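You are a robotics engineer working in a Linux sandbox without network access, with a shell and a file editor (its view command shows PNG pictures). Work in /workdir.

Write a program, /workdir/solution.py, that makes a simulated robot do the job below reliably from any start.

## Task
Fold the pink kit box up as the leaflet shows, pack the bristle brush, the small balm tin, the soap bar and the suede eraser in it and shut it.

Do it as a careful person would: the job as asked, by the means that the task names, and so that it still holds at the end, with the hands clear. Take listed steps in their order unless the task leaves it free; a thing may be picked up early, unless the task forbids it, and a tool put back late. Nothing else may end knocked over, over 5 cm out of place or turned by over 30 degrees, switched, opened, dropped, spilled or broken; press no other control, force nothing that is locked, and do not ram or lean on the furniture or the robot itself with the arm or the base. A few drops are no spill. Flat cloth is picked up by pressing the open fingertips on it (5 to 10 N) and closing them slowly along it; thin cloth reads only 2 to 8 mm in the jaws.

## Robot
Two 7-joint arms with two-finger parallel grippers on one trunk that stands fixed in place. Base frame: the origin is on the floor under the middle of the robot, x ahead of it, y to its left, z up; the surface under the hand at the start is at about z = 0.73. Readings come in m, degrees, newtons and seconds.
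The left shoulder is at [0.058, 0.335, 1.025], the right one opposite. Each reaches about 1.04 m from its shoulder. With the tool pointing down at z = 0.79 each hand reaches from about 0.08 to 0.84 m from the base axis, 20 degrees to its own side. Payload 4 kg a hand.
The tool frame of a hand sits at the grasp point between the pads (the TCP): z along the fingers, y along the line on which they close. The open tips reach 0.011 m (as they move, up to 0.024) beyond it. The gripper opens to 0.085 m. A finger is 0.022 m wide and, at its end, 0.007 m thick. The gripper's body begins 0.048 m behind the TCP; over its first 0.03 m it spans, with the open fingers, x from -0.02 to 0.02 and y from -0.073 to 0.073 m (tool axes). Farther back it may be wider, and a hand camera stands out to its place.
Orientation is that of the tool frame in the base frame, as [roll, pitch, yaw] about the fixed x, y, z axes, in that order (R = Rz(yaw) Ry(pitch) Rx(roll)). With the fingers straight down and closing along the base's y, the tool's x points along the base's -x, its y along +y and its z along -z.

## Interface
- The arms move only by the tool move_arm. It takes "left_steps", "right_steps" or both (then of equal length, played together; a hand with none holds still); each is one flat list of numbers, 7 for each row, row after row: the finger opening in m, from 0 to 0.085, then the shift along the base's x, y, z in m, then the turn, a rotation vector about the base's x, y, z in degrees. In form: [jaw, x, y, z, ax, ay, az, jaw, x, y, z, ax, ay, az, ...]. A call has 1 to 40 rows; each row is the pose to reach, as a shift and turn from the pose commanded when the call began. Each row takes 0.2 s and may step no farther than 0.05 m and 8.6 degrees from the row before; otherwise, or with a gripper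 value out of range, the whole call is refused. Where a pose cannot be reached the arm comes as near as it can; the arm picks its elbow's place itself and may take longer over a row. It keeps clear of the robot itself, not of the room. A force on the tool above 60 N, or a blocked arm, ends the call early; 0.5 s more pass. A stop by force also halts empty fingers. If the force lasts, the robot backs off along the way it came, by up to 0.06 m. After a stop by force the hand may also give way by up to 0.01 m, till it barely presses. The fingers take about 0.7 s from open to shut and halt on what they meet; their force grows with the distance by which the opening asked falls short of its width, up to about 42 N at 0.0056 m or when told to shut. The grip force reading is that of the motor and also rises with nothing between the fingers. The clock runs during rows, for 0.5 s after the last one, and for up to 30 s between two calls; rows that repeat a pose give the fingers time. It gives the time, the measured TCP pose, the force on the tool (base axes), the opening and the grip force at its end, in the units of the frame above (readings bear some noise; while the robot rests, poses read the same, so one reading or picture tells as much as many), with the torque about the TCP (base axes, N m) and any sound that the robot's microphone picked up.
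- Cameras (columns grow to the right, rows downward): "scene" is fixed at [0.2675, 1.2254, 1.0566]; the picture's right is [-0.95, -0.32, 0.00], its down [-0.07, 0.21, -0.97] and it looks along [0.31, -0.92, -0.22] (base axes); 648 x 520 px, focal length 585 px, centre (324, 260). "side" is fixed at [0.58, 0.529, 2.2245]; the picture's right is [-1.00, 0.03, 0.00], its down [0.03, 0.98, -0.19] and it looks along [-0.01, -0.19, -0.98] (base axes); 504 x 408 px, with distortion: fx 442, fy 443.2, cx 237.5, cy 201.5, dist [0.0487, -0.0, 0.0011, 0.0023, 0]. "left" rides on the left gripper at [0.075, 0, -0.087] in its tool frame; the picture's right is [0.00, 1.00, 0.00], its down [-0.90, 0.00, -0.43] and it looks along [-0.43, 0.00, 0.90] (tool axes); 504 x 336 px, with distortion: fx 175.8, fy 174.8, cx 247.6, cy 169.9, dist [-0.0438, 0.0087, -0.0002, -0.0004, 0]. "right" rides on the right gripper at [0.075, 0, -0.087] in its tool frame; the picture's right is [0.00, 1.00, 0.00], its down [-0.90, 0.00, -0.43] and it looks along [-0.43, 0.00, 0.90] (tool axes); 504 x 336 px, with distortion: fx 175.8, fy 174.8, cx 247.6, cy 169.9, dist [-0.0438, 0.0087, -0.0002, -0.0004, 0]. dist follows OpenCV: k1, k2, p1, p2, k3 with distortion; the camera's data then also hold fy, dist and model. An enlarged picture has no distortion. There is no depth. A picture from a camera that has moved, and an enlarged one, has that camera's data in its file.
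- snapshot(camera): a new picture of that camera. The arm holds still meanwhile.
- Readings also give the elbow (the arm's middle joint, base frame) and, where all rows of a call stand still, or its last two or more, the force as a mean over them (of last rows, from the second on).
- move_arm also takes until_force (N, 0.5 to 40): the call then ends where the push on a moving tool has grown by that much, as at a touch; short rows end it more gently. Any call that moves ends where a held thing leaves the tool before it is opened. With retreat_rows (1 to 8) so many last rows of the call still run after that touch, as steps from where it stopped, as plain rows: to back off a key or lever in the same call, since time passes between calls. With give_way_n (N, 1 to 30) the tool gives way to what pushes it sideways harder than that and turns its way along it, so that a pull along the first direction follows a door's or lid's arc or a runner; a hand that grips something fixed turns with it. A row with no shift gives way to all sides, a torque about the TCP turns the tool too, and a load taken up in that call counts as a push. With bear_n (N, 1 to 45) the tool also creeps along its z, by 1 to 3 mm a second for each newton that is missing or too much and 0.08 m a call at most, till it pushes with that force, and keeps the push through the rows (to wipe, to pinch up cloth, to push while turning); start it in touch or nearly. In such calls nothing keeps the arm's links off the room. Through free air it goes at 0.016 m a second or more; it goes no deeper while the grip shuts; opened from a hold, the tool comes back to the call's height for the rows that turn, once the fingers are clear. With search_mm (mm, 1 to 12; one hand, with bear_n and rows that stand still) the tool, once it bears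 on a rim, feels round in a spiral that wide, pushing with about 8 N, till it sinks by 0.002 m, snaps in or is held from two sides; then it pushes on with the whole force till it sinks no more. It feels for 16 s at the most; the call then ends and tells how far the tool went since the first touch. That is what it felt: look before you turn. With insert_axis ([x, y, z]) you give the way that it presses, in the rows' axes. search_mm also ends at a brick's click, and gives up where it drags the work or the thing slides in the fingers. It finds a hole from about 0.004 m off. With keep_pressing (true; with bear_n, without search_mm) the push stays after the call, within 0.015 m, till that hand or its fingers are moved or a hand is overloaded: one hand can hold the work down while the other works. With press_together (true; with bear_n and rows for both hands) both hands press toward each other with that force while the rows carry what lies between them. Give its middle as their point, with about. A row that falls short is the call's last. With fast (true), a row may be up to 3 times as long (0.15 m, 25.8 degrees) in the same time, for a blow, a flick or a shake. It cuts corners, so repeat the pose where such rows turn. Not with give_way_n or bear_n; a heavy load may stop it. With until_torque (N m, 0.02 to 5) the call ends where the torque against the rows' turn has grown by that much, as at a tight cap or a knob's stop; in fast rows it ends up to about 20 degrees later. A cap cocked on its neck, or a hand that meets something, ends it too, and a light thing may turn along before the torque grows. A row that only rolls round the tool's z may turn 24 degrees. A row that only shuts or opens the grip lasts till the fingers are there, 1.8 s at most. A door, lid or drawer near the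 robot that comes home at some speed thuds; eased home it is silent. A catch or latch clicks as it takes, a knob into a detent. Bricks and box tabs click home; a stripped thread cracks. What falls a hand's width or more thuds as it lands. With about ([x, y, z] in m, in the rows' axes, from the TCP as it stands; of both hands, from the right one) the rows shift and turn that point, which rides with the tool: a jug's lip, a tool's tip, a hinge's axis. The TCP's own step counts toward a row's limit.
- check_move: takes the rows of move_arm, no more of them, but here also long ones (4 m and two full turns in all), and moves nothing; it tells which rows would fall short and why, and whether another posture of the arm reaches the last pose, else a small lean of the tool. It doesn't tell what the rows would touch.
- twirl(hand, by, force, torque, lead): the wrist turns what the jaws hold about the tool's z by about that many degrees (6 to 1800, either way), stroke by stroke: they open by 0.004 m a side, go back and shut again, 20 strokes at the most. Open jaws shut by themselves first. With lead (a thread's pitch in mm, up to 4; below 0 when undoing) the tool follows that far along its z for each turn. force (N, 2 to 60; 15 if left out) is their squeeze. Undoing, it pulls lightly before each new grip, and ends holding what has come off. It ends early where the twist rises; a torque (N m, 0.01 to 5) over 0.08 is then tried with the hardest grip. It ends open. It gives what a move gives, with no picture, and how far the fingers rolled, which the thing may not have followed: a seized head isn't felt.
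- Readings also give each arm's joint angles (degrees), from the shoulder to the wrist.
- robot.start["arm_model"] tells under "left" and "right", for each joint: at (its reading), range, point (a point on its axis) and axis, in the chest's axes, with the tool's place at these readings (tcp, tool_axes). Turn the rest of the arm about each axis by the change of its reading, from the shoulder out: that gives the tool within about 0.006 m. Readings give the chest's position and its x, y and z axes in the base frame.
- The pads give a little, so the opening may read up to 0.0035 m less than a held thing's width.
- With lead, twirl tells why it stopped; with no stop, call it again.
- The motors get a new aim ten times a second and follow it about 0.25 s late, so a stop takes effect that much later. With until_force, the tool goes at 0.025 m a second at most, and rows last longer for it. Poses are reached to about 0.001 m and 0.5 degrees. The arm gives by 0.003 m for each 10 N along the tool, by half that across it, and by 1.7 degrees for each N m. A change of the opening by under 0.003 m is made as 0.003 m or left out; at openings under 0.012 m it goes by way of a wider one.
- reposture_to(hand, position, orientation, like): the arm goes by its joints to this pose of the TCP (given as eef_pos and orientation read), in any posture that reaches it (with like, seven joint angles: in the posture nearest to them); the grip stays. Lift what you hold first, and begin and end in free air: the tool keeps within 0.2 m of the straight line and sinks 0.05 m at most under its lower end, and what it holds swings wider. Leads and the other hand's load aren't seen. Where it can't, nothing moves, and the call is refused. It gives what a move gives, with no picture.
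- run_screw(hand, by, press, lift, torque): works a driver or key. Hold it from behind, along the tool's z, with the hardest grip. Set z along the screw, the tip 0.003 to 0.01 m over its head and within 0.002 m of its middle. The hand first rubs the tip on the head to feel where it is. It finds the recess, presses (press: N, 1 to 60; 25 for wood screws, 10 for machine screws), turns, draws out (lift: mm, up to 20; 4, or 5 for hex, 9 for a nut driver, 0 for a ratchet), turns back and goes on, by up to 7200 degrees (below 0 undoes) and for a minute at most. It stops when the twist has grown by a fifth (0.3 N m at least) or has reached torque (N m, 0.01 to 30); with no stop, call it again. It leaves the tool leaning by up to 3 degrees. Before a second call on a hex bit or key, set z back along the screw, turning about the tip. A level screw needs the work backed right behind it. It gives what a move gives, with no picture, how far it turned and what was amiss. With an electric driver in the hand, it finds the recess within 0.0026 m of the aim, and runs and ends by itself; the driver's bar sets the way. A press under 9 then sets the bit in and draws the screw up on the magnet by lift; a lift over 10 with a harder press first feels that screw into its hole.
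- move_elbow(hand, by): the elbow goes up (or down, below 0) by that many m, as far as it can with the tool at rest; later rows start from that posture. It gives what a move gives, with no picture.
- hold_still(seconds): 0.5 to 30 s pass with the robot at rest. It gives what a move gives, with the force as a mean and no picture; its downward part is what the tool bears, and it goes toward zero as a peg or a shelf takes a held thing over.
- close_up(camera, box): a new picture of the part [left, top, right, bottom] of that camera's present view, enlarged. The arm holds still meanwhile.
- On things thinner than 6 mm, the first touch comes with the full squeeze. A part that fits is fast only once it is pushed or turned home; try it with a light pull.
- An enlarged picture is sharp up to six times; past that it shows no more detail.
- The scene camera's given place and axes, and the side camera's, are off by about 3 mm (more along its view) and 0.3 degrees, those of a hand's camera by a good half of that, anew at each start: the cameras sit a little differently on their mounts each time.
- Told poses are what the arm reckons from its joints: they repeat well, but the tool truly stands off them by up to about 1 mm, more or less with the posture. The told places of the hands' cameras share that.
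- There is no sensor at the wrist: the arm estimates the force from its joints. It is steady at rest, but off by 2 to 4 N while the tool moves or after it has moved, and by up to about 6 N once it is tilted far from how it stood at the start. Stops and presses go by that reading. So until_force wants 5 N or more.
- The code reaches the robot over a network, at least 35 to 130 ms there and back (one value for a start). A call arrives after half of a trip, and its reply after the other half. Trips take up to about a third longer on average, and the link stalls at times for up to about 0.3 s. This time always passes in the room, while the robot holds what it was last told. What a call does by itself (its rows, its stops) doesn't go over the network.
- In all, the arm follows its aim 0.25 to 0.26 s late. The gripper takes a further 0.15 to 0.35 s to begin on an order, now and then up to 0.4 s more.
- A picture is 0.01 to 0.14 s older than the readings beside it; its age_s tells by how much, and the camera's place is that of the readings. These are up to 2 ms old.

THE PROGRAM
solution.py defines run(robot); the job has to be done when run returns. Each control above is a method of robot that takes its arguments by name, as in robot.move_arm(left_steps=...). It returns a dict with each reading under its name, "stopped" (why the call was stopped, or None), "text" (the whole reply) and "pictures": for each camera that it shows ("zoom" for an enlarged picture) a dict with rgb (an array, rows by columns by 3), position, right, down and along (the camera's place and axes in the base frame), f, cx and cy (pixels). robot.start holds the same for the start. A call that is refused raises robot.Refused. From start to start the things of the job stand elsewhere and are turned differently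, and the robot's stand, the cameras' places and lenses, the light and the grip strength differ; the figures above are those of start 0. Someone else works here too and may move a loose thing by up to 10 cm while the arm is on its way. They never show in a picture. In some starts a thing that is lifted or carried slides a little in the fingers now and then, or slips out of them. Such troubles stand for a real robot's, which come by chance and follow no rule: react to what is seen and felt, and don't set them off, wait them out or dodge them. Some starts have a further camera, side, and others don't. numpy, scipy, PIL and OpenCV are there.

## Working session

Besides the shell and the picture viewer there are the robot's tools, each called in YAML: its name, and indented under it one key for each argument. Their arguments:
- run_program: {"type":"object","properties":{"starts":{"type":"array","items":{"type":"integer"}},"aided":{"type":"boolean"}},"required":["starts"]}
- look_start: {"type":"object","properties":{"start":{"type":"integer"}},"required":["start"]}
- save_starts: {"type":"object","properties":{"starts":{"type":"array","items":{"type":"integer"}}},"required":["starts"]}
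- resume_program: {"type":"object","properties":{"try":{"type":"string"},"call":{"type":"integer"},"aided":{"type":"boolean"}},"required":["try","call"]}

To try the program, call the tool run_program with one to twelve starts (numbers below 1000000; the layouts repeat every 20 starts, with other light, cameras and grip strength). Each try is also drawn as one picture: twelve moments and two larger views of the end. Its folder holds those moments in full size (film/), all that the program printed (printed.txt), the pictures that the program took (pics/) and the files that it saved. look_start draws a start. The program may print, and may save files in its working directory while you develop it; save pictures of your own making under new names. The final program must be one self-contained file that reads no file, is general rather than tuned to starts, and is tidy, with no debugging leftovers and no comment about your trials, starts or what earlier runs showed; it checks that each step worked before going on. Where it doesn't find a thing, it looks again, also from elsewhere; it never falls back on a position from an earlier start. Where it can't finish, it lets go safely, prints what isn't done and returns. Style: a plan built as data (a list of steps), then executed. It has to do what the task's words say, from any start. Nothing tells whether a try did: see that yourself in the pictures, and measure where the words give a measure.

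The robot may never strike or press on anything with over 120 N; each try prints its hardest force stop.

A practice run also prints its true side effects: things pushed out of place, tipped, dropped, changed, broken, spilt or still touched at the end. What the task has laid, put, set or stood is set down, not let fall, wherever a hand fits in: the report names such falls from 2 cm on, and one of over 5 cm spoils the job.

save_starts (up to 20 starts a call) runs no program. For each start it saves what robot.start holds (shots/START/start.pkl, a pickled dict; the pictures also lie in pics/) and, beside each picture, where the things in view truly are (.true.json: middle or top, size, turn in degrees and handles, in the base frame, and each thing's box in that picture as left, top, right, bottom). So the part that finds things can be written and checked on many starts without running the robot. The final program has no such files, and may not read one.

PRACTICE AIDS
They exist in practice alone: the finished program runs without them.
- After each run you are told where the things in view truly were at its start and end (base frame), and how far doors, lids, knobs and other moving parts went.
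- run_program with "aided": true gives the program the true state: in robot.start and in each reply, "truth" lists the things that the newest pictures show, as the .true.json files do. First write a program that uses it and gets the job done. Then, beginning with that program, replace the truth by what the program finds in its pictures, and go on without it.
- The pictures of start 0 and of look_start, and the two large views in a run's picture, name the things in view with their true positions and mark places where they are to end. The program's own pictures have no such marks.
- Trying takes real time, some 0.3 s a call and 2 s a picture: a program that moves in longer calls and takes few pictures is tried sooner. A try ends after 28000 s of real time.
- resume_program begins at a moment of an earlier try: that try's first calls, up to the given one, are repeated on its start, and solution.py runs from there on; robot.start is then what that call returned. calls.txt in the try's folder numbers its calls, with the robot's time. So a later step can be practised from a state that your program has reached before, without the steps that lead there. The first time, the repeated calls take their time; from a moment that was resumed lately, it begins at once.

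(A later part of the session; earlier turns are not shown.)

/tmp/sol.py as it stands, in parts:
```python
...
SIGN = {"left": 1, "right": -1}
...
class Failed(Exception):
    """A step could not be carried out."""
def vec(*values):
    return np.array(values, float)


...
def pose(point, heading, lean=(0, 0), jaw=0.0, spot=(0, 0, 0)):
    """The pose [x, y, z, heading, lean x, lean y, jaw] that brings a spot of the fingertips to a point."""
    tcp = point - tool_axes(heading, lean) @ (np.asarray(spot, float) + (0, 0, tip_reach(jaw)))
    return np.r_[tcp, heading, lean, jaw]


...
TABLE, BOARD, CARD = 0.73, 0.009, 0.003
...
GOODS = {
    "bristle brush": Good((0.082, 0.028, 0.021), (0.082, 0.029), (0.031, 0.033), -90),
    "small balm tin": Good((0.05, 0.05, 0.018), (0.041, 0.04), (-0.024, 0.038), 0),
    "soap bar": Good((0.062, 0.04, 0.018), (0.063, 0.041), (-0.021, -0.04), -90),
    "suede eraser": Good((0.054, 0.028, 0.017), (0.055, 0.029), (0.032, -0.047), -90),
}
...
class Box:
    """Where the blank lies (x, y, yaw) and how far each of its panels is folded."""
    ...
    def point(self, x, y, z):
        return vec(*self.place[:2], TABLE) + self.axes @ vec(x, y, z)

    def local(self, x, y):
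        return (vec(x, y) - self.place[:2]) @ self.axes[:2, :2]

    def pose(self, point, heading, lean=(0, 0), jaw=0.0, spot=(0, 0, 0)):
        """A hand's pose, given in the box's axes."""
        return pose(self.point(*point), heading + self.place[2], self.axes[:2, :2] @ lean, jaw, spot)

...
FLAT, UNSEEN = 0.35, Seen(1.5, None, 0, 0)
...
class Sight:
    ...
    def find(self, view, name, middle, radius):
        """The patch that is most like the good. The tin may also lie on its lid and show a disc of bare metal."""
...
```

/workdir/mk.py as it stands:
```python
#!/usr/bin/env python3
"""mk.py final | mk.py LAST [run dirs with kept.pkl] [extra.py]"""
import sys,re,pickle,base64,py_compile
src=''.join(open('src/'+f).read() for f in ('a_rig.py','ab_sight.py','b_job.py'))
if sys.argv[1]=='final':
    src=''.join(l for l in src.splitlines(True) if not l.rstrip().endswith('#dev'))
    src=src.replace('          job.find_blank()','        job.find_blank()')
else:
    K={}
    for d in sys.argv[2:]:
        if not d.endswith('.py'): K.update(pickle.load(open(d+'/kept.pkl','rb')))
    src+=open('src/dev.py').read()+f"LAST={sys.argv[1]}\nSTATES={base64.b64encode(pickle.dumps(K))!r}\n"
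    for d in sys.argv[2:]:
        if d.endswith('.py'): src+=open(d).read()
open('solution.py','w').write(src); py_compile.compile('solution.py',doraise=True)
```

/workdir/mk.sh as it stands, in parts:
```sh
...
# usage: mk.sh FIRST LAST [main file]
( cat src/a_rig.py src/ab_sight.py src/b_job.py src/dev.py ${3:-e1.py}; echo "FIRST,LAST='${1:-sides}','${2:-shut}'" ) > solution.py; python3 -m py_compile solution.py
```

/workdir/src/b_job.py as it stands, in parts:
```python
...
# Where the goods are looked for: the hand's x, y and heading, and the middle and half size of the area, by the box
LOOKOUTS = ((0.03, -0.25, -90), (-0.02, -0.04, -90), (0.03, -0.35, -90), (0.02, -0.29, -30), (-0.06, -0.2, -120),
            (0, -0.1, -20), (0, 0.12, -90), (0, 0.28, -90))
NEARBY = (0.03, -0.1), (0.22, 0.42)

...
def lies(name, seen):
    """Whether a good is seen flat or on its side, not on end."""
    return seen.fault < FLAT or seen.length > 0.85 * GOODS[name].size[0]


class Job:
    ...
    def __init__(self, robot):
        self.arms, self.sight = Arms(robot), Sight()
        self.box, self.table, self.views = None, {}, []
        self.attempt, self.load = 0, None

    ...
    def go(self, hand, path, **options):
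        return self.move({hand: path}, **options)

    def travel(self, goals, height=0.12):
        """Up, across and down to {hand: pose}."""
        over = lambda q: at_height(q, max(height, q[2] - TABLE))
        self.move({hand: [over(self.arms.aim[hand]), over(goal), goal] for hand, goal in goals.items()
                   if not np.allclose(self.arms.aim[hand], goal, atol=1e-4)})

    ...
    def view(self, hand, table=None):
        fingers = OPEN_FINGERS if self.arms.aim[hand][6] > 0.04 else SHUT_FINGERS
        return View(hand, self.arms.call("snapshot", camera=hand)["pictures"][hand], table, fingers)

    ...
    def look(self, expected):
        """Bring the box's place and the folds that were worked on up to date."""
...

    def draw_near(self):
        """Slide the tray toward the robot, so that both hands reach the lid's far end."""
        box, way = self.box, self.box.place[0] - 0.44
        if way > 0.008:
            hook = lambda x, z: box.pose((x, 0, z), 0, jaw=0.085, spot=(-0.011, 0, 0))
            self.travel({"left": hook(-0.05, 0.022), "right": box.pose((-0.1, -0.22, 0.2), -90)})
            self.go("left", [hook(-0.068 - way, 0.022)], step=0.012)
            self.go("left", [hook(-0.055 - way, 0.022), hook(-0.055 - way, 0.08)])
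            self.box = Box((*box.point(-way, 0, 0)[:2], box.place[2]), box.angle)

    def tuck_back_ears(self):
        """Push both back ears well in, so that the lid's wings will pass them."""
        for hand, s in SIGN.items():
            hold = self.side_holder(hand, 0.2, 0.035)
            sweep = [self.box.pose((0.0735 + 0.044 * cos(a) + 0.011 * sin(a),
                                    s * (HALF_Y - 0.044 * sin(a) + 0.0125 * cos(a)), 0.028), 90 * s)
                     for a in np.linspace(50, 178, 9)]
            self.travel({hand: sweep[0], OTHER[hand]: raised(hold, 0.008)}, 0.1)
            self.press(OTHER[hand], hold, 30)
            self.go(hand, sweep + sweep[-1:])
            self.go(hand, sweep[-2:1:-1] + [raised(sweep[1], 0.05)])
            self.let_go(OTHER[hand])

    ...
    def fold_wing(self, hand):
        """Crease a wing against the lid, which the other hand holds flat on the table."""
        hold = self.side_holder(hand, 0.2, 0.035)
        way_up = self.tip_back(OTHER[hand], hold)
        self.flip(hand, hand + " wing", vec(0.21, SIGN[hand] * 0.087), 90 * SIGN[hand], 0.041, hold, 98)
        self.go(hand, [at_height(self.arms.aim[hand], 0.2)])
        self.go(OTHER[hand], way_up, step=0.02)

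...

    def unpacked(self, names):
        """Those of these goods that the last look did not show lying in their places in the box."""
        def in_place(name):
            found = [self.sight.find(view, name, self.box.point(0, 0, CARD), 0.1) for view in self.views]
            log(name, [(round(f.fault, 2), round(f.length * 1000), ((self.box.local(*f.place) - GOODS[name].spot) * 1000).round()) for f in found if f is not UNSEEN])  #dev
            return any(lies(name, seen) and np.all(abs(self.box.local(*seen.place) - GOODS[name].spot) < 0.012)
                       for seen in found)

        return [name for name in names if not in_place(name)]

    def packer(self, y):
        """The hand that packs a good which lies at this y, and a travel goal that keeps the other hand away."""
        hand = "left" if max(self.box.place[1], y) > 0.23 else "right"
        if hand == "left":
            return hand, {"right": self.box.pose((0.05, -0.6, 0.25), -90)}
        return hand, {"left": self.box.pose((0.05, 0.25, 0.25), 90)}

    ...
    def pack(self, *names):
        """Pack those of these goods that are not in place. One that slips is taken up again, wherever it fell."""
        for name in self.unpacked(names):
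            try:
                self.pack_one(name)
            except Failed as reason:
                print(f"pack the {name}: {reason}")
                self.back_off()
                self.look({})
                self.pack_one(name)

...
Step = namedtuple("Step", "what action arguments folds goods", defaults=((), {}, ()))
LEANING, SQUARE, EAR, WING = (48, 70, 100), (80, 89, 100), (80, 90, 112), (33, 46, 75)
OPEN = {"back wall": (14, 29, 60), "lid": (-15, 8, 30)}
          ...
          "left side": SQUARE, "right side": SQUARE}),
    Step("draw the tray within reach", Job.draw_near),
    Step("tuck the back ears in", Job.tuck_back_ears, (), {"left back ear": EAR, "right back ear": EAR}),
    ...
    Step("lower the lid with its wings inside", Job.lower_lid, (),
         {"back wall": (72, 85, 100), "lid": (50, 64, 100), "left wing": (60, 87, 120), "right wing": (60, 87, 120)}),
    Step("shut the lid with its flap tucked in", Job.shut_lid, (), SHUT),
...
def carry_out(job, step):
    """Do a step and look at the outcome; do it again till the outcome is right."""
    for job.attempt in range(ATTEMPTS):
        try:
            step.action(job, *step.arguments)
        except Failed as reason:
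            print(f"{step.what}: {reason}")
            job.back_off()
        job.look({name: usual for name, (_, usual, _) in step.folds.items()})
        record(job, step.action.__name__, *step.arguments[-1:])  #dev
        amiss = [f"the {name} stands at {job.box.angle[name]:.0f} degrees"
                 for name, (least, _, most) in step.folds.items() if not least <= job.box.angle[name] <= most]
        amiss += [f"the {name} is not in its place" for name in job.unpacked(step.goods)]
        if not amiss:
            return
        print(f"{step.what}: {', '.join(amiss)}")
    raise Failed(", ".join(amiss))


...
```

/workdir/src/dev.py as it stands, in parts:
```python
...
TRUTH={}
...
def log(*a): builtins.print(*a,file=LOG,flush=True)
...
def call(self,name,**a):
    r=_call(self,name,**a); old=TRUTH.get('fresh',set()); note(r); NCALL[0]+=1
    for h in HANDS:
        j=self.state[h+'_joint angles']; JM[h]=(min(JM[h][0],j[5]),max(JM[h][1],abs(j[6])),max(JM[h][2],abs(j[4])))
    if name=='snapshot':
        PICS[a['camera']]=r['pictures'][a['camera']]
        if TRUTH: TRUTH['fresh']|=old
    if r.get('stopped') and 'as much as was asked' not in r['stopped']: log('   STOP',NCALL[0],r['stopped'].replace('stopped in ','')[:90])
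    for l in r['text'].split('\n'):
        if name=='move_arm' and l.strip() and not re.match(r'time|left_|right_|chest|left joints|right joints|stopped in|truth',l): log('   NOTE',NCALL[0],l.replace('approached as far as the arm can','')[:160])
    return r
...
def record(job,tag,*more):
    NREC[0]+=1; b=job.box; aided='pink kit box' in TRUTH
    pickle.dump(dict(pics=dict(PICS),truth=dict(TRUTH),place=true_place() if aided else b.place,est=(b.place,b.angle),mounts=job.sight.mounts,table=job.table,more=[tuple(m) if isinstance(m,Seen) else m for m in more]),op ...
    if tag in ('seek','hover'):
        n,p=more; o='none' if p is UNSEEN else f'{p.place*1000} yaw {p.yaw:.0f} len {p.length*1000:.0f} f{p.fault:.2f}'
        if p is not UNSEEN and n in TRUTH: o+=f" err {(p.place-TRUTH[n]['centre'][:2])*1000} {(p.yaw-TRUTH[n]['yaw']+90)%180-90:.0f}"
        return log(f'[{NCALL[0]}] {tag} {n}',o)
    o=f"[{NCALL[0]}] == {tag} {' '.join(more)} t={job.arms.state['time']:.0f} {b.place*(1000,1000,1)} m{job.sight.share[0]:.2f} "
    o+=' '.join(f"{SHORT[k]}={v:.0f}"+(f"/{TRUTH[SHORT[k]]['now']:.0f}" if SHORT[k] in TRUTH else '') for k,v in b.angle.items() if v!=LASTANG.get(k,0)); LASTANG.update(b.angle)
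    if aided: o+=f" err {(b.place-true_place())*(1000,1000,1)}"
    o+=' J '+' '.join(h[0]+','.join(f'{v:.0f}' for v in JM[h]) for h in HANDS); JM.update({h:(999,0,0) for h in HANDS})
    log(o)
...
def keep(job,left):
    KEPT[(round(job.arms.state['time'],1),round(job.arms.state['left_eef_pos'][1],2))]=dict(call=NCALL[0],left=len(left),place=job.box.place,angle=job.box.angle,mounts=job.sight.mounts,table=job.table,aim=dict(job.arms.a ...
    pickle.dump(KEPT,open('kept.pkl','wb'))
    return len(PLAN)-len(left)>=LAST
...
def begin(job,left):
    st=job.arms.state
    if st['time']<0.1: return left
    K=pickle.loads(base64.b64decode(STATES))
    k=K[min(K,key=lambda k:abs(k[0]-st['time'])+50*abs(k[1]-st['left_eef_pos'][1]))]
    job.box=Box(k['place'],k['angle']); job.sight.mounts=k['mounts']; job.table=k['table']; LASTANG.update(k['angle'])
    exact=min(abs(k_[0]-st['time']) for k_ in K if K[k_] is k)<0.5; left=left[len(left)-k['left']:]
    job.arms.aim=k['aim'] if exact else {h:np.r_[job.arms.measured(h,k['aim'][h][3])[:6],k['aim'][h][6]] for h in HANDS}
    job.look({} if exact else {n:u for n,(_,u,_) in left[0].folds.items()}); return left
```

View /workdir/v/a.png

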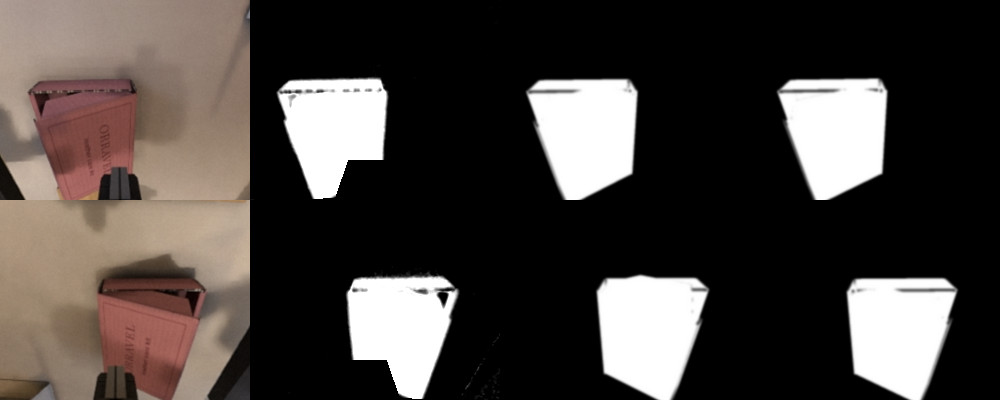

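```bash
cd /workdir; python3 - <<'E'
p='src/b_job.py'; s=open(p).read()
old=s[s.index('    def draw_near(self):'):s.index('    def tuck_back_ears')]
new='''    def draw_near(self):
        """Slide the tray toward the robot, so that both hands reach the lid and keep clear of the leaflet beside it."""
        goal = min(0.44, self.box.place[0] - 0.08)
        for _ in range(3):
            box, way = self.box, self.box.place[0] - goal
            hook = lambda x, z: box.pose((x, 0, z), 0, jaw=0.085, spot=(-0.011, 0, 0))
            self.travel({"left": hook(-0.05, 0.022), "right": box.pose((-0.07, -0.22, 0.2), -90)})
            self.go("left", [hook(-0.068 - way, 0.022)], step=0.012)
            self.go("left", [hook(-0.055 - way, 0.022), hook(-0.055 - way, 0.08)])
            self.box = Box((*box.point(-way, 0, 0)[:2], box.place[2]), box.angle)
            self.look({})
            if self.box.place[0] < goal + 0.012:
                return
        raise Failed("the tray does not slide")

'''
s=s.replace(old,new)
old=s[s.index('    def unpacked(self, names):'):s.index('    def packer(self')]
new='''    def look_inside(self, names):
        """Note which of these goods lie in their places, clear of where the lid's wings come down."""
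        box, (hand, away) = self.box, self.packer(self.box.place[1])
        self.travel({hand: box.pose((-0.075, 0, 0.13), 0), **away}, 0.16)
        views = [self.view(hand, self.table[hand]), *self.views]

        def in_place(name):
            found = [self.sight.find(view, name, box.point(0, 0, CARD), 0.1) for view in views]
            log(name, [(f'{f.fault:.2f}', round(f.length * 1000), ((box.local(*f.place) - GOODS[name].spot) * 1000).round()) if f is not UNSEEN else None for f in found], name in TRUTH and ((box.local(*TRUTH[name]['centre'][:2]) - GOODS[name].spot) * 1000).round())  #dev
            if found[0].fault < 2 * FLAT and abs(box.local(*found[0].place)[1]) + found[0].length / 2 > 0.083:
                return False
            return any(lies(name, seen) and np.all(abs(box.local(*seen.place) - GOODS[name].spot) < 0.012)
                       for seen in found)

        self.packed = [name for name in names if in_place(name)]

'''
s=s.replace(old,new)
s=s.replace('''        for name in self.unpacked(names):
''','''        for name in [name for name in names if name not in self.packed]:
''')
s=s.replace('''        self.attempt, self.load = 0, None''','''        self.attempt, self.load, self.packed = 0, None, []''')
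s=s.replace('''        record(job, step.action.__name__, *step.arguments[-1:])  #dev
''','''        record(job, step.action.__name__, *step.arguments[-1:])  #dev
        if step.goods:
            job.look_inside(step.goods)
''')
s=s.replace('''for name in job.unpacked(step.goods)]''','''for name in step.goods if name not in job.packed]''')
s=s.replace('''"left wing": (60, 87, 120), "right wing": (60, 87, 120)}),''','''"left wing": TUCKED, "right wing": TUCKED}),''')
s=s.replace('''LEANING, SQUARE, EAR, WING = (48, 70, 100), (80, 89, 100), (80, 90, 112), (33, 46, 75)''','''LEANING, SQUARE, EAR, WING, TUCKED = (48, 70, 100), (80, 89, 100), (80, 90, 112), (33, 46, 75), (42, 87, 120)''')
s=s.replace('''vec(0.21, SIGN[hand] * 0.087)''','''vec(0.2, SIGN[hand] * 0.087)''')
s=s.replace('''LOOKOUTS = ((0.03, -0.25, -90), (-0.02, -0.04, -90), (0.03, -0.35, -90), (0.02, -0.29, -30), (-0.06, -0.2, -120),
            (0, -0.1, -20), (0, 0.12, -90), (0, 0.28, -90))
NEARBY = (0.03, -0.1), (0.22, 0.42)''','''LOOKOUTS = ((0.06, -0.25, -90), (-0.02, -0.04, -90), (0.06, -0.35, -90), (0.05, -0.29, -30), (-0.03, -0.2, -120),
            (0, -0.1, -20), (0, 0.12, -90), (0, 0.28, -90))
NEARBY = (0.05, -0.1), (0.22, 0.42)''')
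s=s.replace('Step("draw the tray within reach"','Step("draw the tray near"')
open(p,'w').write(s)
p='src/dev.py'; s=open(p).read()
s=s.replace('''    if aided: o+=f" err''','''    if 'leaflet' in TRUTH['fresh'] if aided else 0: o+=f" LEAF {TRUTH['leaflet']['centre'][:2]}"
    if aided: o+=f" err''')
s=s.replace('''|stopped in|truth''','''|stopped in|stops so|truth''')
s=s.replace('''table=job.table,aim=dict(job.arms.aim))''','''table=job.table,aim=dict(job.arms.aim),packed=list(job.packed))''')
s=s.replace('''job.table=k['table']; LASTANG''','''job.table=k['table']; job.packed=k.get('packed',[]); LASTANG''')
open(p,'w').write(s)
E
./mk.py 99
```

```text
(no output)
```

run_program:
  starts: [158,154,151,155,145,146]
  aided: true

```text
start 158: the program ran to its end; ended at 646 s after 342 calls; force stops 0; side effects: none; picture: runs/084_start158/film.png
truly, at the start (base frame, m): pink kit box middle [0.456, 0.162, 0.731], turned -94.0 degrees; bristle brush middle [0.505, -0.16, 0.749], turned -90.0 degrees; pink kit box inside top [0.457, 0.162, 0.733], turned -94.0 degrees; small balm tin middle [0.43, -0.095, 0.748], turned -90.0 degrees; soap bar middle [0.425, -0.188, 0.748], turned -86.0 degrees; suede eraser middle [0.352, -0.13, 0.747], turned -95.0 degrees; goods board middle [0.43, -0.14, 0.734], turned -90.0 degrees; pink kit box front wall middle [0.355, 0.169, 0.731], turned to -0.0 degrees (shut 90.0, open 0.0); pink kit box right side middle [0.447, 0.046, 0.731], turned to 0.0 degrees (shut 90.0, open 0.0); pink kit box wall top middle [0.327, 0.171, 0.731], turned to -0.0 degrees (shut 90.0, open 0.0); pink kit box back wall middle [0.557, 0.154, 0.731], turned to -0.0 degrees (shut 90.0, open 0.0); pink kit box right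 front ear middle [0.345, 0.054, 0.731], turned to -0.0 degrees (shut 90.0, open 0.0); pink kit box left side middle [0.464, 0.278, 0.731], turned to 0.0 degrees (shut 90.0, open 0.0); pink kit box inner wall middle [0.299, 0.173, 0.731], turned to 0.0 degrees (shut 90.0, open 0.0); pink kit box right back ear middle [0.548, 0.039, 0.731], turned to 0.0 degrees (shut 90.0, open 0.0); pink kit box left front ear middle [0.362, 0.285, 0.731], turned to -0.0 degrees (shut 90.0, open 0.0)
truly, at the end (base frame, m): pink kit box middle [0.374, 0.164, 0.731], turned -94.0 degrees; bristle brush middle [0.407, 0.195, 0.743], turned -95.0 degrees; pink kit box inside top [0.375, 0.163, 0.733], turned -94.0 degrees; small balm tin middle [0.352, 0.201, 0.742], turned -90.0 degrees; soap bar middle [0.349, 0.124, 0.742], turned -94.0 degrees; suede eraser middle [0.401, 0.114, 0.741], turned -94.0 degrees; pink kit box right lid wing middle [0.369, 0.076, 0.758], turned to 87.8 degrees (shut 90.0, open 0.0); pink kit box left lid wing middle [0.383, 0.251, 0.758], turned to 87.8 degrees (shut 90.0, open 0.0); pink kit box right back ear middle [0.442, 0.094, 0.756], turned to 89.8 degrees (shut 90.0, open 0.0); pink kit box left back ear middle [0.451, 0.222, 0.756], turned to 90.6 degrees (shut 90.0, open 0.0); pink kit box right side middle [0.366, 0.072, 0.756], turned to 89.5 degrees (shut 90.0, open 0.0); pink kit box left side middle [0.381, 0.255, 0.756], turned to 89.5 degrees (shut 90.0, open 0.0); pink kit box lid middle [0.378, 0.163, 0.777], turned to 92.3 degrees (shut 90.0, open 0.0); pink kit box back wall middle [0.45, 0.158, 0.756], turned to 90.3 degrees (shut 90.0, open 0.0); pink kit box wall top middle [0.3, 0.169, 0.781], turned to 86.8 degrees (shut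 90.0, open 0.0); pink kit box right front ear middle [0.296, 0.107, 0.756], turned to 89.6 degrees (shut 90.0, open 0.0)
truly, parts that move: pink kit box front wall turns from 90 (shut) to 0 (open) degrees: -0 at the start, -0.1 to 90.8 on the way, 89.4 at the end; pink kit box right side turns from 90 (shut) to 0 (open) degrees: 0 at the start, 0 to 137.1 on the way, 89.5 at the end; pink kit box wall top turns from 90 (shut) to 0 (open) degrees: -0 at the start, -0 to 89.4 on the way, 86.8 at the end; pink kit box back wall turns from 90 (shut) to 0 (open) degrees: -0 at the start, -2.9 to 90.6 on the way, 90.3 at the end; pink kit box right front ear turns from 90 (shut) to 0 (open) degrees: -0 at the start, -4.5 to 172 on the way, 89.6 at the end; pink kit box left side turns from 90 (shut) to 0 (open) degrees: 0 at the start, 0 to 136.9 on the way, 89.5 at the end; pink kit box inner wall turns from 90 (shut) to 0 (open) degrees: 0 at the start, 0 to 136.4 on the way, 92.3 at the end; pink kit box right back ear turns from 90 (shut) to 0 (open) degrees: 0 at the start, -4.5 to 172 on the way, 89.8 at the end
The box is folded, packed and shut.

start 154: the program ran to its end; ended at 697 s after 357 calls; force stops 0; side effects: none; picture: runs/084_start154/film.png
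truly, at the start (base frame, m): pink kit box middle [0.458, 0.115, 0.731], turned -85.0 degrees; bristle brush middle [0.505, -0.21, 0.749], turned -90.0 degrees; pink kit box inside top [0.459, 0.116, 0.733], turned -85.0 degrees; small balm tin middle [0.43, -0.145, 0.748], turned -90.0 degrees; soap bar middle [0.425, -0.238, 0.748], turned -86.0 degrees; suede eraser middle [0.352, -0.18, 0.747], turned -95.0 degrees; pink kit box back wall middle [0.559, 0.124, 0.731], turned to -0.0 degrees (shut 90.0, open 0.0); pink kit box left back ear middle [0.548, 0.239, 0.731], turned to 0.0 degrees (shut 90.0, open 0.0); pink kit box left side middle [0.448, 0.231, 0.731], turned to 0.0 degrees (shut 90.0, open 0.0); pink kit box lid middle [0.654, 0.132, 0.731], turned to 0.0 degrees (shut 90.0, open 0.0); pink kit box right back ear middle [0.568, 0.008, 0.731], turned to 0.0 degrees (shut 90.0, open 0.0); pink kit box left lid wing middle [0.649, 0.237, 0.731], turned to 0.0 degrees (shut 90.0, open 0.0); pink kit box right side middle [0.467, 0.0, 0.731], turned to 0.0 degrees (shut 90.0, open 0.0); pink kit box front wall middle [0.357, 0.107, 0.731], turned to -0.0 degrees (shut 90.0, open 0.0); pink kit box right lid wing middle [0.666, 0.027, 0.731], turned to 0.0 degrees (shut 90.0, open 0.0); pink kit box left front ear middle [0.346, 0.223, 0.731], turned to -0.0 degrees (shut 90.0, open 0.0)
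truly, at the end (base frame, m): pink kit box middle [0.374, 0.105, 0.731], turned -84.0 degrees; bristle brush middle [0.402, 0.143, 0.743], turned -84.0 degrees; pink kit box inside top [0.376, 0.105, 0.733], turned -84.0 degrees; small balm tin middle [0.345, 0.14, 0.742], turned -91.0 degrees; soap bar middle [0.358, 0.067, 0.742], turned -84.0 degrees; suede eraser middle [0.411, 0.064, 0.741], turned -84.0 degrees; pink kit box right lid wing middle [0.387, 0.018, 0.758], turned to 87.8 degrees (shut 90.0, open 0.0); pink kit box right back ear middle [0.454, 0.049, 0.756], turned to 89.8 degrees (shut 90.0, open 0.0); pink kit box left lid wing middle [0.367, 0.192, 0.758], turned to 87.8 degrees (shut 90.0, open 0.0); pink kit box left back ear middle [0.439, 0.177, 0.756], turned to 90.8 degrees (shut 90.0, open 0.0); pink kit box right side middle [0.384, 0.014, 0.756], turned to 89.5 degrees (shut 90.0, open 0.0); pink kit box left side middle [0.364, 0.196, 0.756], turned to 89.5 degrees (shut 90.0, open 0.0); pink kit box lid middle [0.379, 0.105, 0.777], turned to 92.8 degrees (shut 90.0, open 0.0); pink kit box back wall middle [0.45, 0.113, 0.756], turned to 89.8 degrees (shut 90.0, open 0.0); pink kit box wall top middle [0.301, 0.097, 0.781], turned to 86.1 degrees (shut 90.0, open 0.0); pink kit box right front ear middle [0.308, 0.035, 0.756], turned to 89.6 degrees (shut 90.0, open 0.0)
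truly, parts that move: pink kit box back wall turns from 90 (shut) to 0 (open) degrees: -0 at the start, -2.3 to 90.5 on the way, 89.8 at the end; pink kit box left back ear turns from 90 (shut) to 0 (open) degrees: 0 at the start, -5.4 to 172 on the way, 90.8 at the end; pink kit box left side turns from 90 (shut) to 0 (open) degrees: 0 at the start, 0 to 137.7 on the way, 89.5 at the end; pink kit box lid turns from 90 (shut) to 0 (open) degrees: 0 at the start, 0 to 92.8 on the way, 92.8 at the end; pink kit box right back ear turns from 90 (shut) to 0 (open) degrees: 0 at the start, -2.3 to 172 on the way, 89.8 at the end; pink kit box left lid wing turns from 90 (shut) to 0 (open) degrees: 0 at the start, 0 to 94.3 on the way, 87.8 at the end; pink kit box right side turns from 90 (shut) to 0 (open) degrees: 0 at the start, 0 to 135.8 on the way, 89.5 at the end; pink kit box front wall turns from 90 (shut) to 0 (open) degrees: -0 at the start, -0.1 to 90.7 on the way, 89.4 at the end
roll the front wall over the ears and lock it: the front wall did not fold flat round the ears
roll the front wall over the ears and lock it: the front wall stands at 44 degrees, the wall top stands at 43 degrees, the inner wall stands at 54 degrees, the left side stands at 72 degrees, the right side stands at 70 degrees
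The box is folded, packed and shut.

start 151: the program ran to its end; ended at 671 s after 366 calls; force stops 0; side effects: none; picture: runs/084_start151/film.png
truly, at the start (base frame, m): pink kit box middle [0.435, 0.155, 0.731], turned -90.0 degrees; bristle brush middle [0.505, -0.16, 0.749], turned -90.0 degrees; pink kit box inside top [0.437, 0.155, 0.733], turned -90.0 degrees; small balm tin middle [0.43, -0.095, 0.748], turned -90.0 degrees; soap bar middle [0.425, -0.188, 0.748], turned -86.0 degrees; suede eraser middle [0.352, -0.13, 0.747], turned -95.0 degrees; goods board middle [0.43, -0.14, 0.734], turned -90.0 degrees; pink kit box left back ear middle [0.536, 0.271, 0.731], turned to 0.0 degrees (shut 90.0, open 0.0); pink kit box back wall middle [0.537, 0.155, 0.731], turned to -0.0 degrees (shut 90.0, open 0.0); pink kit box left side middle [0.435, 0.271, 0.731], turned to 0.0 degrees (shut 90.0, open 0.0); pink kit box left lid wing middle [0.636, 0.261, 0.731], turned to 0.0 degrees (shut 90.0, open 0.0); pink kit box lid middle [0.633, 0.155, 0.731], turned to 0.0 degrees (shut 90.0, open 0.0); pink kit box left front ear middle [0.333, 0.271, 0.731], turned to -0.0 degrees (shut 90.0, open 0.0); pink kit box front wall middle [0.334, 0.155, 0.731], turned to -0.0 degrees (shut 90.0, open 0.0); pink kit box right back ear middle [0.536, 0.039, 0.731], turned to 0.0 degrees (shut 90.0, open 0.0); pink kit box right side middle [0.435, 0.039, 0.731], turned to 0.0 degrees (shut 90.0, open 0.0)
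truly, at the end (base frame, m): pink kit box middle [0.348, 0.154, 0.731], turned -91.0 degrees; bristle brush middle [0.381, 0.188, 0.743], turned -91.0 degrees; pink kit box inside top [0.35, 0.154, 0.733], turned -91.0 degrees; small balm tin middle [0.32, 0.192, 0.742], turned -83.0 degrees; soap bar middle [0.327, 0.118, 0.742], turned -92.0 degrees; suede eraser middle [0.379, 0.109, 0.741], turned -91.0 degrees; pink kit box left lid wing middle [0.353, 0.242, 0.758], turned to 87.8 degrees (shut 90.0, open 0.0); pink kit box left back ear middle [0.423, 0.217, 0.756], turned to 89.7 degrees (shut 90.0, open 0.0); pink kit box right lid wing middle [0.349, 0.067, 0.758], turned to 87.8 degrees (shut 90.0, open 0.0); pink kit box right back ear middle [0.421, 0.089, 0.756], turned to 89.7 degrees (shut 90.0, open 0.0); pink kit box left side middle [0.35, 0.246, 0.756], turned to 89.5 degrees (shut 90.0, open 0.0); pink kit box right side middle [0.347, 0.063, 0.756], turned to 89.5 degrees (shut 90.0, open 0.0); pink kit box lid middle [0.353, 0.154, 0.777], turned to 92.5 degrees (shut 90.0, open 0.0); pink kit box back wall middle [0.425, 0.153, 0.756], turned to 90.1 degrees (shut 90.0, open 0.0); pink kit box wall top middle [0.275, 0.156, 0.781], turned to 85.7 degrees (shut 90.0, open 0.0); pink kit box left front ear middle [0.276, 0.218, 0.756], turned to 89.6 degrees (shut 90.0, open 0.0)
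truly, parts that move: pink kit box left back ear turns from 90 (shut) to 0 (open) degrees: 0 at the start, -5 to 172 on the way, 89.7 at the end; pink kit box back wall turns from 90 (shut) to 0 (open) degrees: -0 at the start, -2.9 to 90.5 on the way, 90.1 at the end; pink kit box left side turns from 90 (shut) to 0 (open) degrees: 0 at the start, 0 to 137.5 on the way, 89.5 at the end; pink kit box left lid wing turns from 90 (shut) to 0 (open) degrees: 0 at the start, 0 to 93 on the way, 87.8 at the end; pink kit box lid turns from 90 (shut) to 0 (open) degrees: 0 at the start, 0 to 92.5 on the way, 92.5 at the end; pink kit box left front ear turns from 90 (shut) to 0 (open) degrees: -0 at the start, -5 to 172 on the way, 89.6 at the end; pink kit box front wall turns from 90 (shut) to 0 (open) degrees: -0 at the start, -0.1 to 90.7 on the way, 89.4 at the end; pink kit box right back ear turns from 90 (shut) to 0 (open) degrees: 0 at the start, -3.7 to 172 on the way, 89.7 at the end
pack the small balm tin: stopped in row 8 (right hand): the held thing left the tool; the commanded pose is now the measured one
pack the suede eraser: the suede eraser is not in the fingers
The box is folded, packed and shut.

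start 155: the program ran to its end; ended at 647 s after 336 calls; force stops 0; side effects: none; picture: runs/084_start155/film.png
truly, at the start (base frame, m): pink kit box middle [0.439, 0.159, 0.731], turned -92.0 degrees; bristle brush middle [0.505, -0.16, 0.749], turned -90.0 degrees; pink kit box inside top [0.441, 0.159, 0.733], turned -92.0 degrees; small balm tin middle [0.43, -0.095, 0.748], turned -90.0 degrees; soap bar middle [0.425, -0.188, 0.748], turned -86.0 degrees; suede eraser middle [0.352, -0.13, 0.747], turned -95.0 degrees; goods board middle [0.43, -0.14, 0.734], turned -90.0 degrees; pink kit box front wall middle [0.338, 0.163, 0.731], turned to -0.0 degrees (shut 90.0, open 0.0); pink kit box back wall middle [0.54, 0.156, 0.731], turned to -0.0 degrees (shut 90.0, open 0.0); pink kit box right side middle [0.435, 0.043, 0.731], turned to 0.0 degrees (shut 90.0, open 0.0); pink kit box wall top middle [0.31, 0.163, 0.731], turned to -0.0 degrees (shut 90.0, open 0.0); pink kit box left side middle [0.443, 0.275, 0.731], turned to 0.0 degrees (shut 90.0, open 0.0); pink kit box right front ear middle [0.333, 0.047, 0.731], turned to -0.0 degrees (shut 90.0, open 0.0); pink kit box right back ear middle [0.536, 0.04, 0.731], turned to 0.0 degrees (shut 90.0, open 0.0); pink kit box inner wall middle [0.282, 0.164, 0.731], turned to 0.0 degrees (shut 90.0, open 0.0); pink kit box left front ear middle [0.34, 0.279, 0.731], turned to -0.0 degrees (shut 90.0, open 0.0)
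truly, at the end (base frame, m): pink kit box middle [0.355, 0.164, 0.731], turned -93.0 degrees; bristle brush middle [0.387, 0.197, 0.743], turned -93.0 degrees; small balm tin middle [0.333, 0.203, 0.742], turned -90.0 degrees; soap bar middle [0.333, 0.125, 0.742], turned -93.0 degrees; suede eraser middle [0.385, 0.117, 0.741], turned -93.0 degrees; pink kit box left lid wing middle [0.362, 0.252, 0.758], turned to 87.8 degrees (shut 90.0, open 0.0); pink kit box left back ear middle [0.431, 0.224, 0.756], turned to 90.7 degrees (shut 90.0, open 0.0); pink kit box right lid wing middle [0.353, 0.076, 0.758], turned to 87.8 degrees (shut 90.0, open 0.0); pink kit box right back ear middle [0.425, 0.096, 0.756], turned to 89.8 degrees (shut 90.0, open 0.0); pink kit box left side middle [0.36, 0.256, 0.756], turned to 89.5 degrees (shut 90.0, open 0.0); pink kit box lid middle [0.36, 0.164, 0.777], turned to 92.3 degrees (shut 90.0, open 0.0); pink kit box right side middle [0.35, 0.073, 0.756], turned to 89.5 degrees (shut 90.0, open 0.0); pink kit box back wall middle [0.431, 0.16, 0.756], turned to 90.3 degrees (shut 90.0, open 0.0); pink kit box wall top middle [0.282, 0.168, 0.781], turned to 86.6 degrees (shut 90.0, open 0.0); pink kit box left front ear middle [0.285, 0.23, 0.756], turned to 89.6 degrees (shut 90.0, open 0.0); pink kit box inner wall middle [0.285, 0.168, 0.757], turned to 92.6 degrees (shut 90.0, open 0.0)
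truly, parts that move: pink kit box front wall turns from 90 (shut) to 0 (open) degrees: -0 at the start, -0.1 to 90.7 on the way, 89.4 at the end; pink kit box back wall turns from 90 (shut) to 0 (open) degrees: -0 at the start, -2.2 to 90.6 on the way, 90.3 at the end; pink kit box right side turns from 90 (shut) to 0 (open) degrees: 0 at the start, 0 to 136.9 on the way, 89.5 at the end; pink kit box wall top turns from 90 (shut) to 0 (open) degrees: -0 at the start, -0 to 87.9 on the way, 86.6 at the end; pink kit box left side turns from 90 (shut) to 0 (open) degrees: 0 at the start, 0 to 136.9 on the way, 89.5 at the end; pink kit box right front ear turns from 90 (shut) to 0 (open) degrees: -0 at the start, -4.2 to 171.7 on the way, 89.9 at the end; pink kit box right back ear turns from 90 (shut) to 0 (open) degrees: 0 at the start, -4.2 to 172 on the way, 89.8 at the end; pink kit box inner wall turns from 90 (shut) to 0 (open) degrees: 0 at the start, 0 to 136.6 on the way, 92.6 at the end
The box is folded, packed and shut.

start 145: the program ran to its end; ended at 639 s after 337 calls; force stops 0; side effects: none; picture: runs/084_start145/film.png
truly, at the start (base frame, m): pink kit box middle [0.464, 0.113, 0.731], turned -89.0 degrees; bristle brush middle [0.505, -0.21, 0.749], turned -90.0 degrees; pink kit box inside top [0.466, 0.113, 0.733], turned -89.0 degrees; small balm tin middle [0.43, -0.145, 0.748], turned -90.0 degrees; soap bar middle [0.425, -0.238, 0.748], turned -86.0 degrees; suede eraser middle [0.352, -0.18, 0.747], turned -95.0 degrees; pink kit box left back ear middle [0.563, 0.23, 0.731], turned to 0.0 degrees (shut 90.0, open 0.0); pink kit box left side middle [0.462, 0.229, 0.731], turned to 0.0 degrees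 (shut 90.0, open 0.0); pink kit box back wall middle [0.565, 0.114, 0.731], turned to -0.0 degrees (shut 90.0, open 0.0); pink kit box left lid wing middle [0.663, 0.222, 0.731], turned to 0.0 degrees (shut 90.0, open 0.0); pink kit box lid middle [0.661, 0.116, 0.731], turned to 0.0 degrees (shut 90.0, open 0.0); pink kit box left front ear middle [0.36, 0.227, 0.731], turned to -0.0 degrees (shut 90.0, open 0.0); pink kit box front wall middle [0.363, 0.111, 0.731], turned to -0.0 degrees (shut 90.0, open 0.0); goods board middle [0.43, -0.19, 0.734], turned -90.0 degrees; pink kit box right back ear middle [0.567, -0.002, 0.731], turned to 0.0 degrees (shut 90.0, open 0.0); pink kit box right side middle [0.466, -0.004, 0.731], turned to 0.0 degrees (shut 90.0, open 0.0)
truly, at the end (base frame, m): pink kit box middle [0.381, 0.11, 0.731], turned -89.0 degrees; bristle brush middle [0.412, 0.145, 0.743], turned -89.0 degrees; pink kit box inside top [0.383, 0.11, 0.733], turned -89.0 degrees; small balm tin middle [0.356, 0.146, 0.742], turned -91.0 degrees; soap bar middle [0.361, 0.071, 0.742], turned -90.0 degrees; suede eraser middle [0.414, 0.065, 0.741], turned -89.0 degrees; pink kit box left lid wing middle [0.383, 0.198, 0.758], turned to 87.8 degrees (shut 90.0, open 0.0); pink kit box right lid wing middle [0.386, 0.023, 0.758], turned to 87.8 degrees (shut 90.0, open 0.0); pink kit box right back ear middle [0.456, 0.047, 0.756], turned to 89.6 degrees (shut 90.0, open 0.0); pink kit box left back ear middle [0.454, 0.176, 0.756], turned to 89.6 degrees (shut 90.0, open 0.0); pink kit box left side middle [0.38, 0.202, 0.756], turned to 89.5 degrees (shut 90.0, open 0.0); pink kit box right side middle [0.383, 0.018, 0.756], turned to 89.5 degrees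 (shut 90.0, open 0.0); pink kit box lid middle [0.387, 0.11, 0.777], turned to 93.1 degrees (shut 90.0, open 0.0); pink kit box back wall middle [0.458, 0.112, 0.756], turned to 89.5 degrees (shut 90.0, open 0.0); pink kit box wall top middle [0.308, 0.109, 0.781], turned to 87.0 degrees (shut 90.0, open 0.0); pink kit box left front ear middle [0.307, 0.171, 0.756], turned to 89.6 degrees (shut 90.0, open 0.0)
truly, parts that move: pink kit box left back ear turns from 90 (shut) to 0 (open) degrees: 0 at the start, -4.8 to 172 on the way, 89.6 at the end; pink kit box left side turns from 90 (shut) to 0 (open) degrees: 0 at the start, 0 to 137.3 on the way, 89.5 at the end; pink kit box back wall turns from 90 (shut) to 0 (open) degrees: -0 at the start, -2.6 to 90.6 on the way, 89.5 at the end; pink kit box left lid wing turns from 90 (shut) to 0 (open) degrees: 0 at the start, 0 to 96.2 on the way, 87.8 at the end; pink kit box lid turns from 90 (shut) to 0 (open) degrees: 0 at the start, 0 to 93.2 on the way, 93.1 at the end; pink kit box left front ear turns from 90 (shut) to 0 (open) degrees: -0 at the start, -4.9 to 172 on the way, 89.6 at the end; pink kit box front wall turns from 90 (shut) to 0 (open) degrees: -0 at the start, -0.1 to 90.7 on the way, 89.4 at the end; pink kit box right back ear turns from 90 (shut) to 0 (open) degrees: 0 at the start, -2.6 to 172 on the way, 89.6 at the end
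The box is folded, packed and shut.

start 146: the program ran to its end; ended at 633 s after 339 calls; force stops 0; side effects: none; picture: runs/084_start146/film.png
truly, at the start (base frame, m): pink kit box middle [0.485, 0.055, 0.731], turned -90.0 degrees; bristle brush middle [0.555, -0.26, 0.749], turned -90.0 degrees; pink kit box inside top [0.487, 0.055, 0.733], turned -90.0 degrees; small balm tin middle [0.48, -0.195, 0.748], turned -90.0 degrees; soap bar middle [0.475, -0.288, 0.748], turned -86.0 degrees; suede eraser middle [0.402, -0.23, 0.747], turned -95.0 degrees; pink kit box left side middle [0.485, 0.171, 0.731], turned to 0.0 degrees (shut 90.0, open 0.0); pink kit box left back ear middle [0.586, 0.171, 0.731], turned to 0.0 degrees (shut 90.0, open 0.0); pink kit box back wall middle [0.587, 0.055, 0.731], turned to -0.0 degrees (shut 90.0, open 0.0); pink kit box left front ear middle [0.383, 0.171, 0.731], turned to -0.0 degrees (shut 90.0, open 0.0); pink kit box front wall middle [0.384, 0.055, 0.731], turned to -0.0 degrees (shut 90.0, open 0.0); pink kit box left lid wing middle [0.686, 0.161, 0.731], turned to 0.0 degrees (shut 90.0, open 0.0); pink kit box lid middle [0.683, 0.055, 0.731], turned to 0.0 degrees (shut 90.0, open 0.0); pink kit box wall top middle [0.356, 0.055, 0.731], turned to -0.0 degrees (shut 90.0, open 0.0); pink kit box right side middle [0.485, -0.061, 0.731], turned to 0.0 degrees (shut 90.0, open 0.0); pink kit box right back ear middle [0.586, -0.061, 0.731], turned to 0.0 degrees (shut 90.0, open 0.0)
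truly, at the end (base frame, m): pink kit box middle [0.408, 0.05, 0.731], turned -90.0 degrees; bristle brush middle [0.439, 0.084, 0.743], turned -90.0 degrees; pink kit box inside top [0.41, 0.05, 0.733], turned -90.0 degrees; small balm tin middle [0.383, 0.085, 0.742], turned -95.0 degrees; soap bar middle [0.388, 0.009, 0.742], turned -89.0 degrees; suede eraser middle [0.441, 0.004, 0.741], turned -89.0 degrees; pink kit box left lid wing middle [0.41, 0.137, 0.758], turned to 87.8 degrees (shut 90.0, open 0.0); pink kit box right lid wing middle [0.411, -0.038, 0.758], turned to 87.8 degrees (shut 90.0, open 0.0); pink kit box left back ear middle [0.479, 0.114, 0.756], turned to 94.2 degrees (shut 90.0, open 0.0); pink kit box right back ear middle [0.482, -0.014, 0.756], turned to 89.9 degrees (shut 90.0, open 0.0); pink kit box left side middle [0.407, 0.141, 0.756], turned to 89.7 degrees (shut 90.0, open 0.0); pink kit box right side middle [0.409, -0.042, 0.756], turned to 89.5 degrees (shut 90.0, open 0.0); pink kit box lid middle [0.413, 0.05, 0.777], turned to 92.2 degrees (shut 90.0, open 0.0); pink kit box back wall middle [0.485, 0.05, 0.756], turned to 90.4 degrees (shut 90.0, open 0.0); pink kit box wall top middle [0.335, 0.049, 0.781], turned to 86.4 degrees (shut 90.0, open 0.0); pink kit box left front ear middle [0.334, 0.111, 0.756], turned to 89.6 degrees (shut 90.0, open 0.0)
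truly, parts that move: pink kit box left side turns from 90 (shut) to 0 (open) degrees: 0 at the start, 0 to 137 on the way, 89.7 at the end; pink kit box left back ear turns from 90 (shut) to 0 (open) degrees: 0 at the start, -4.3 to 172 on the way, 94.2 at the end; pink kit box back wall turns from 90 (shut) to 0 (open) degrees: -0 at the start, -2.3 to 90.7 on the way, 90.4 at the end; pink kit box left front ear turns from 90 (shut) to 0 (open) degrees: -0 at the start, -4.3 to 172 on the way, 89.6 at the end; pink kit box front wall turns from 90 (shut) to 0 (open) degrees: -0 at the start, -0.1 to 90.7 on the way, 89.4 at the end; pink kit box left lid wing turns from 90 (shut) to 0 (open) degrees: 0 at the start, 0 to 94.6 on the way, 87.8 at the end; pink kit box lid turns from 90 (shut) to 0 (open) degrees: 0 at the start, 0 to 92.2 on the way, 92.2 at the end; pink kit box wall top turns from 90 (shut) to 0 (open) degrees: -0 at the start, -0 to 87.8 on the way, 86.4 at the end
The box is folded, packed and shut.
```

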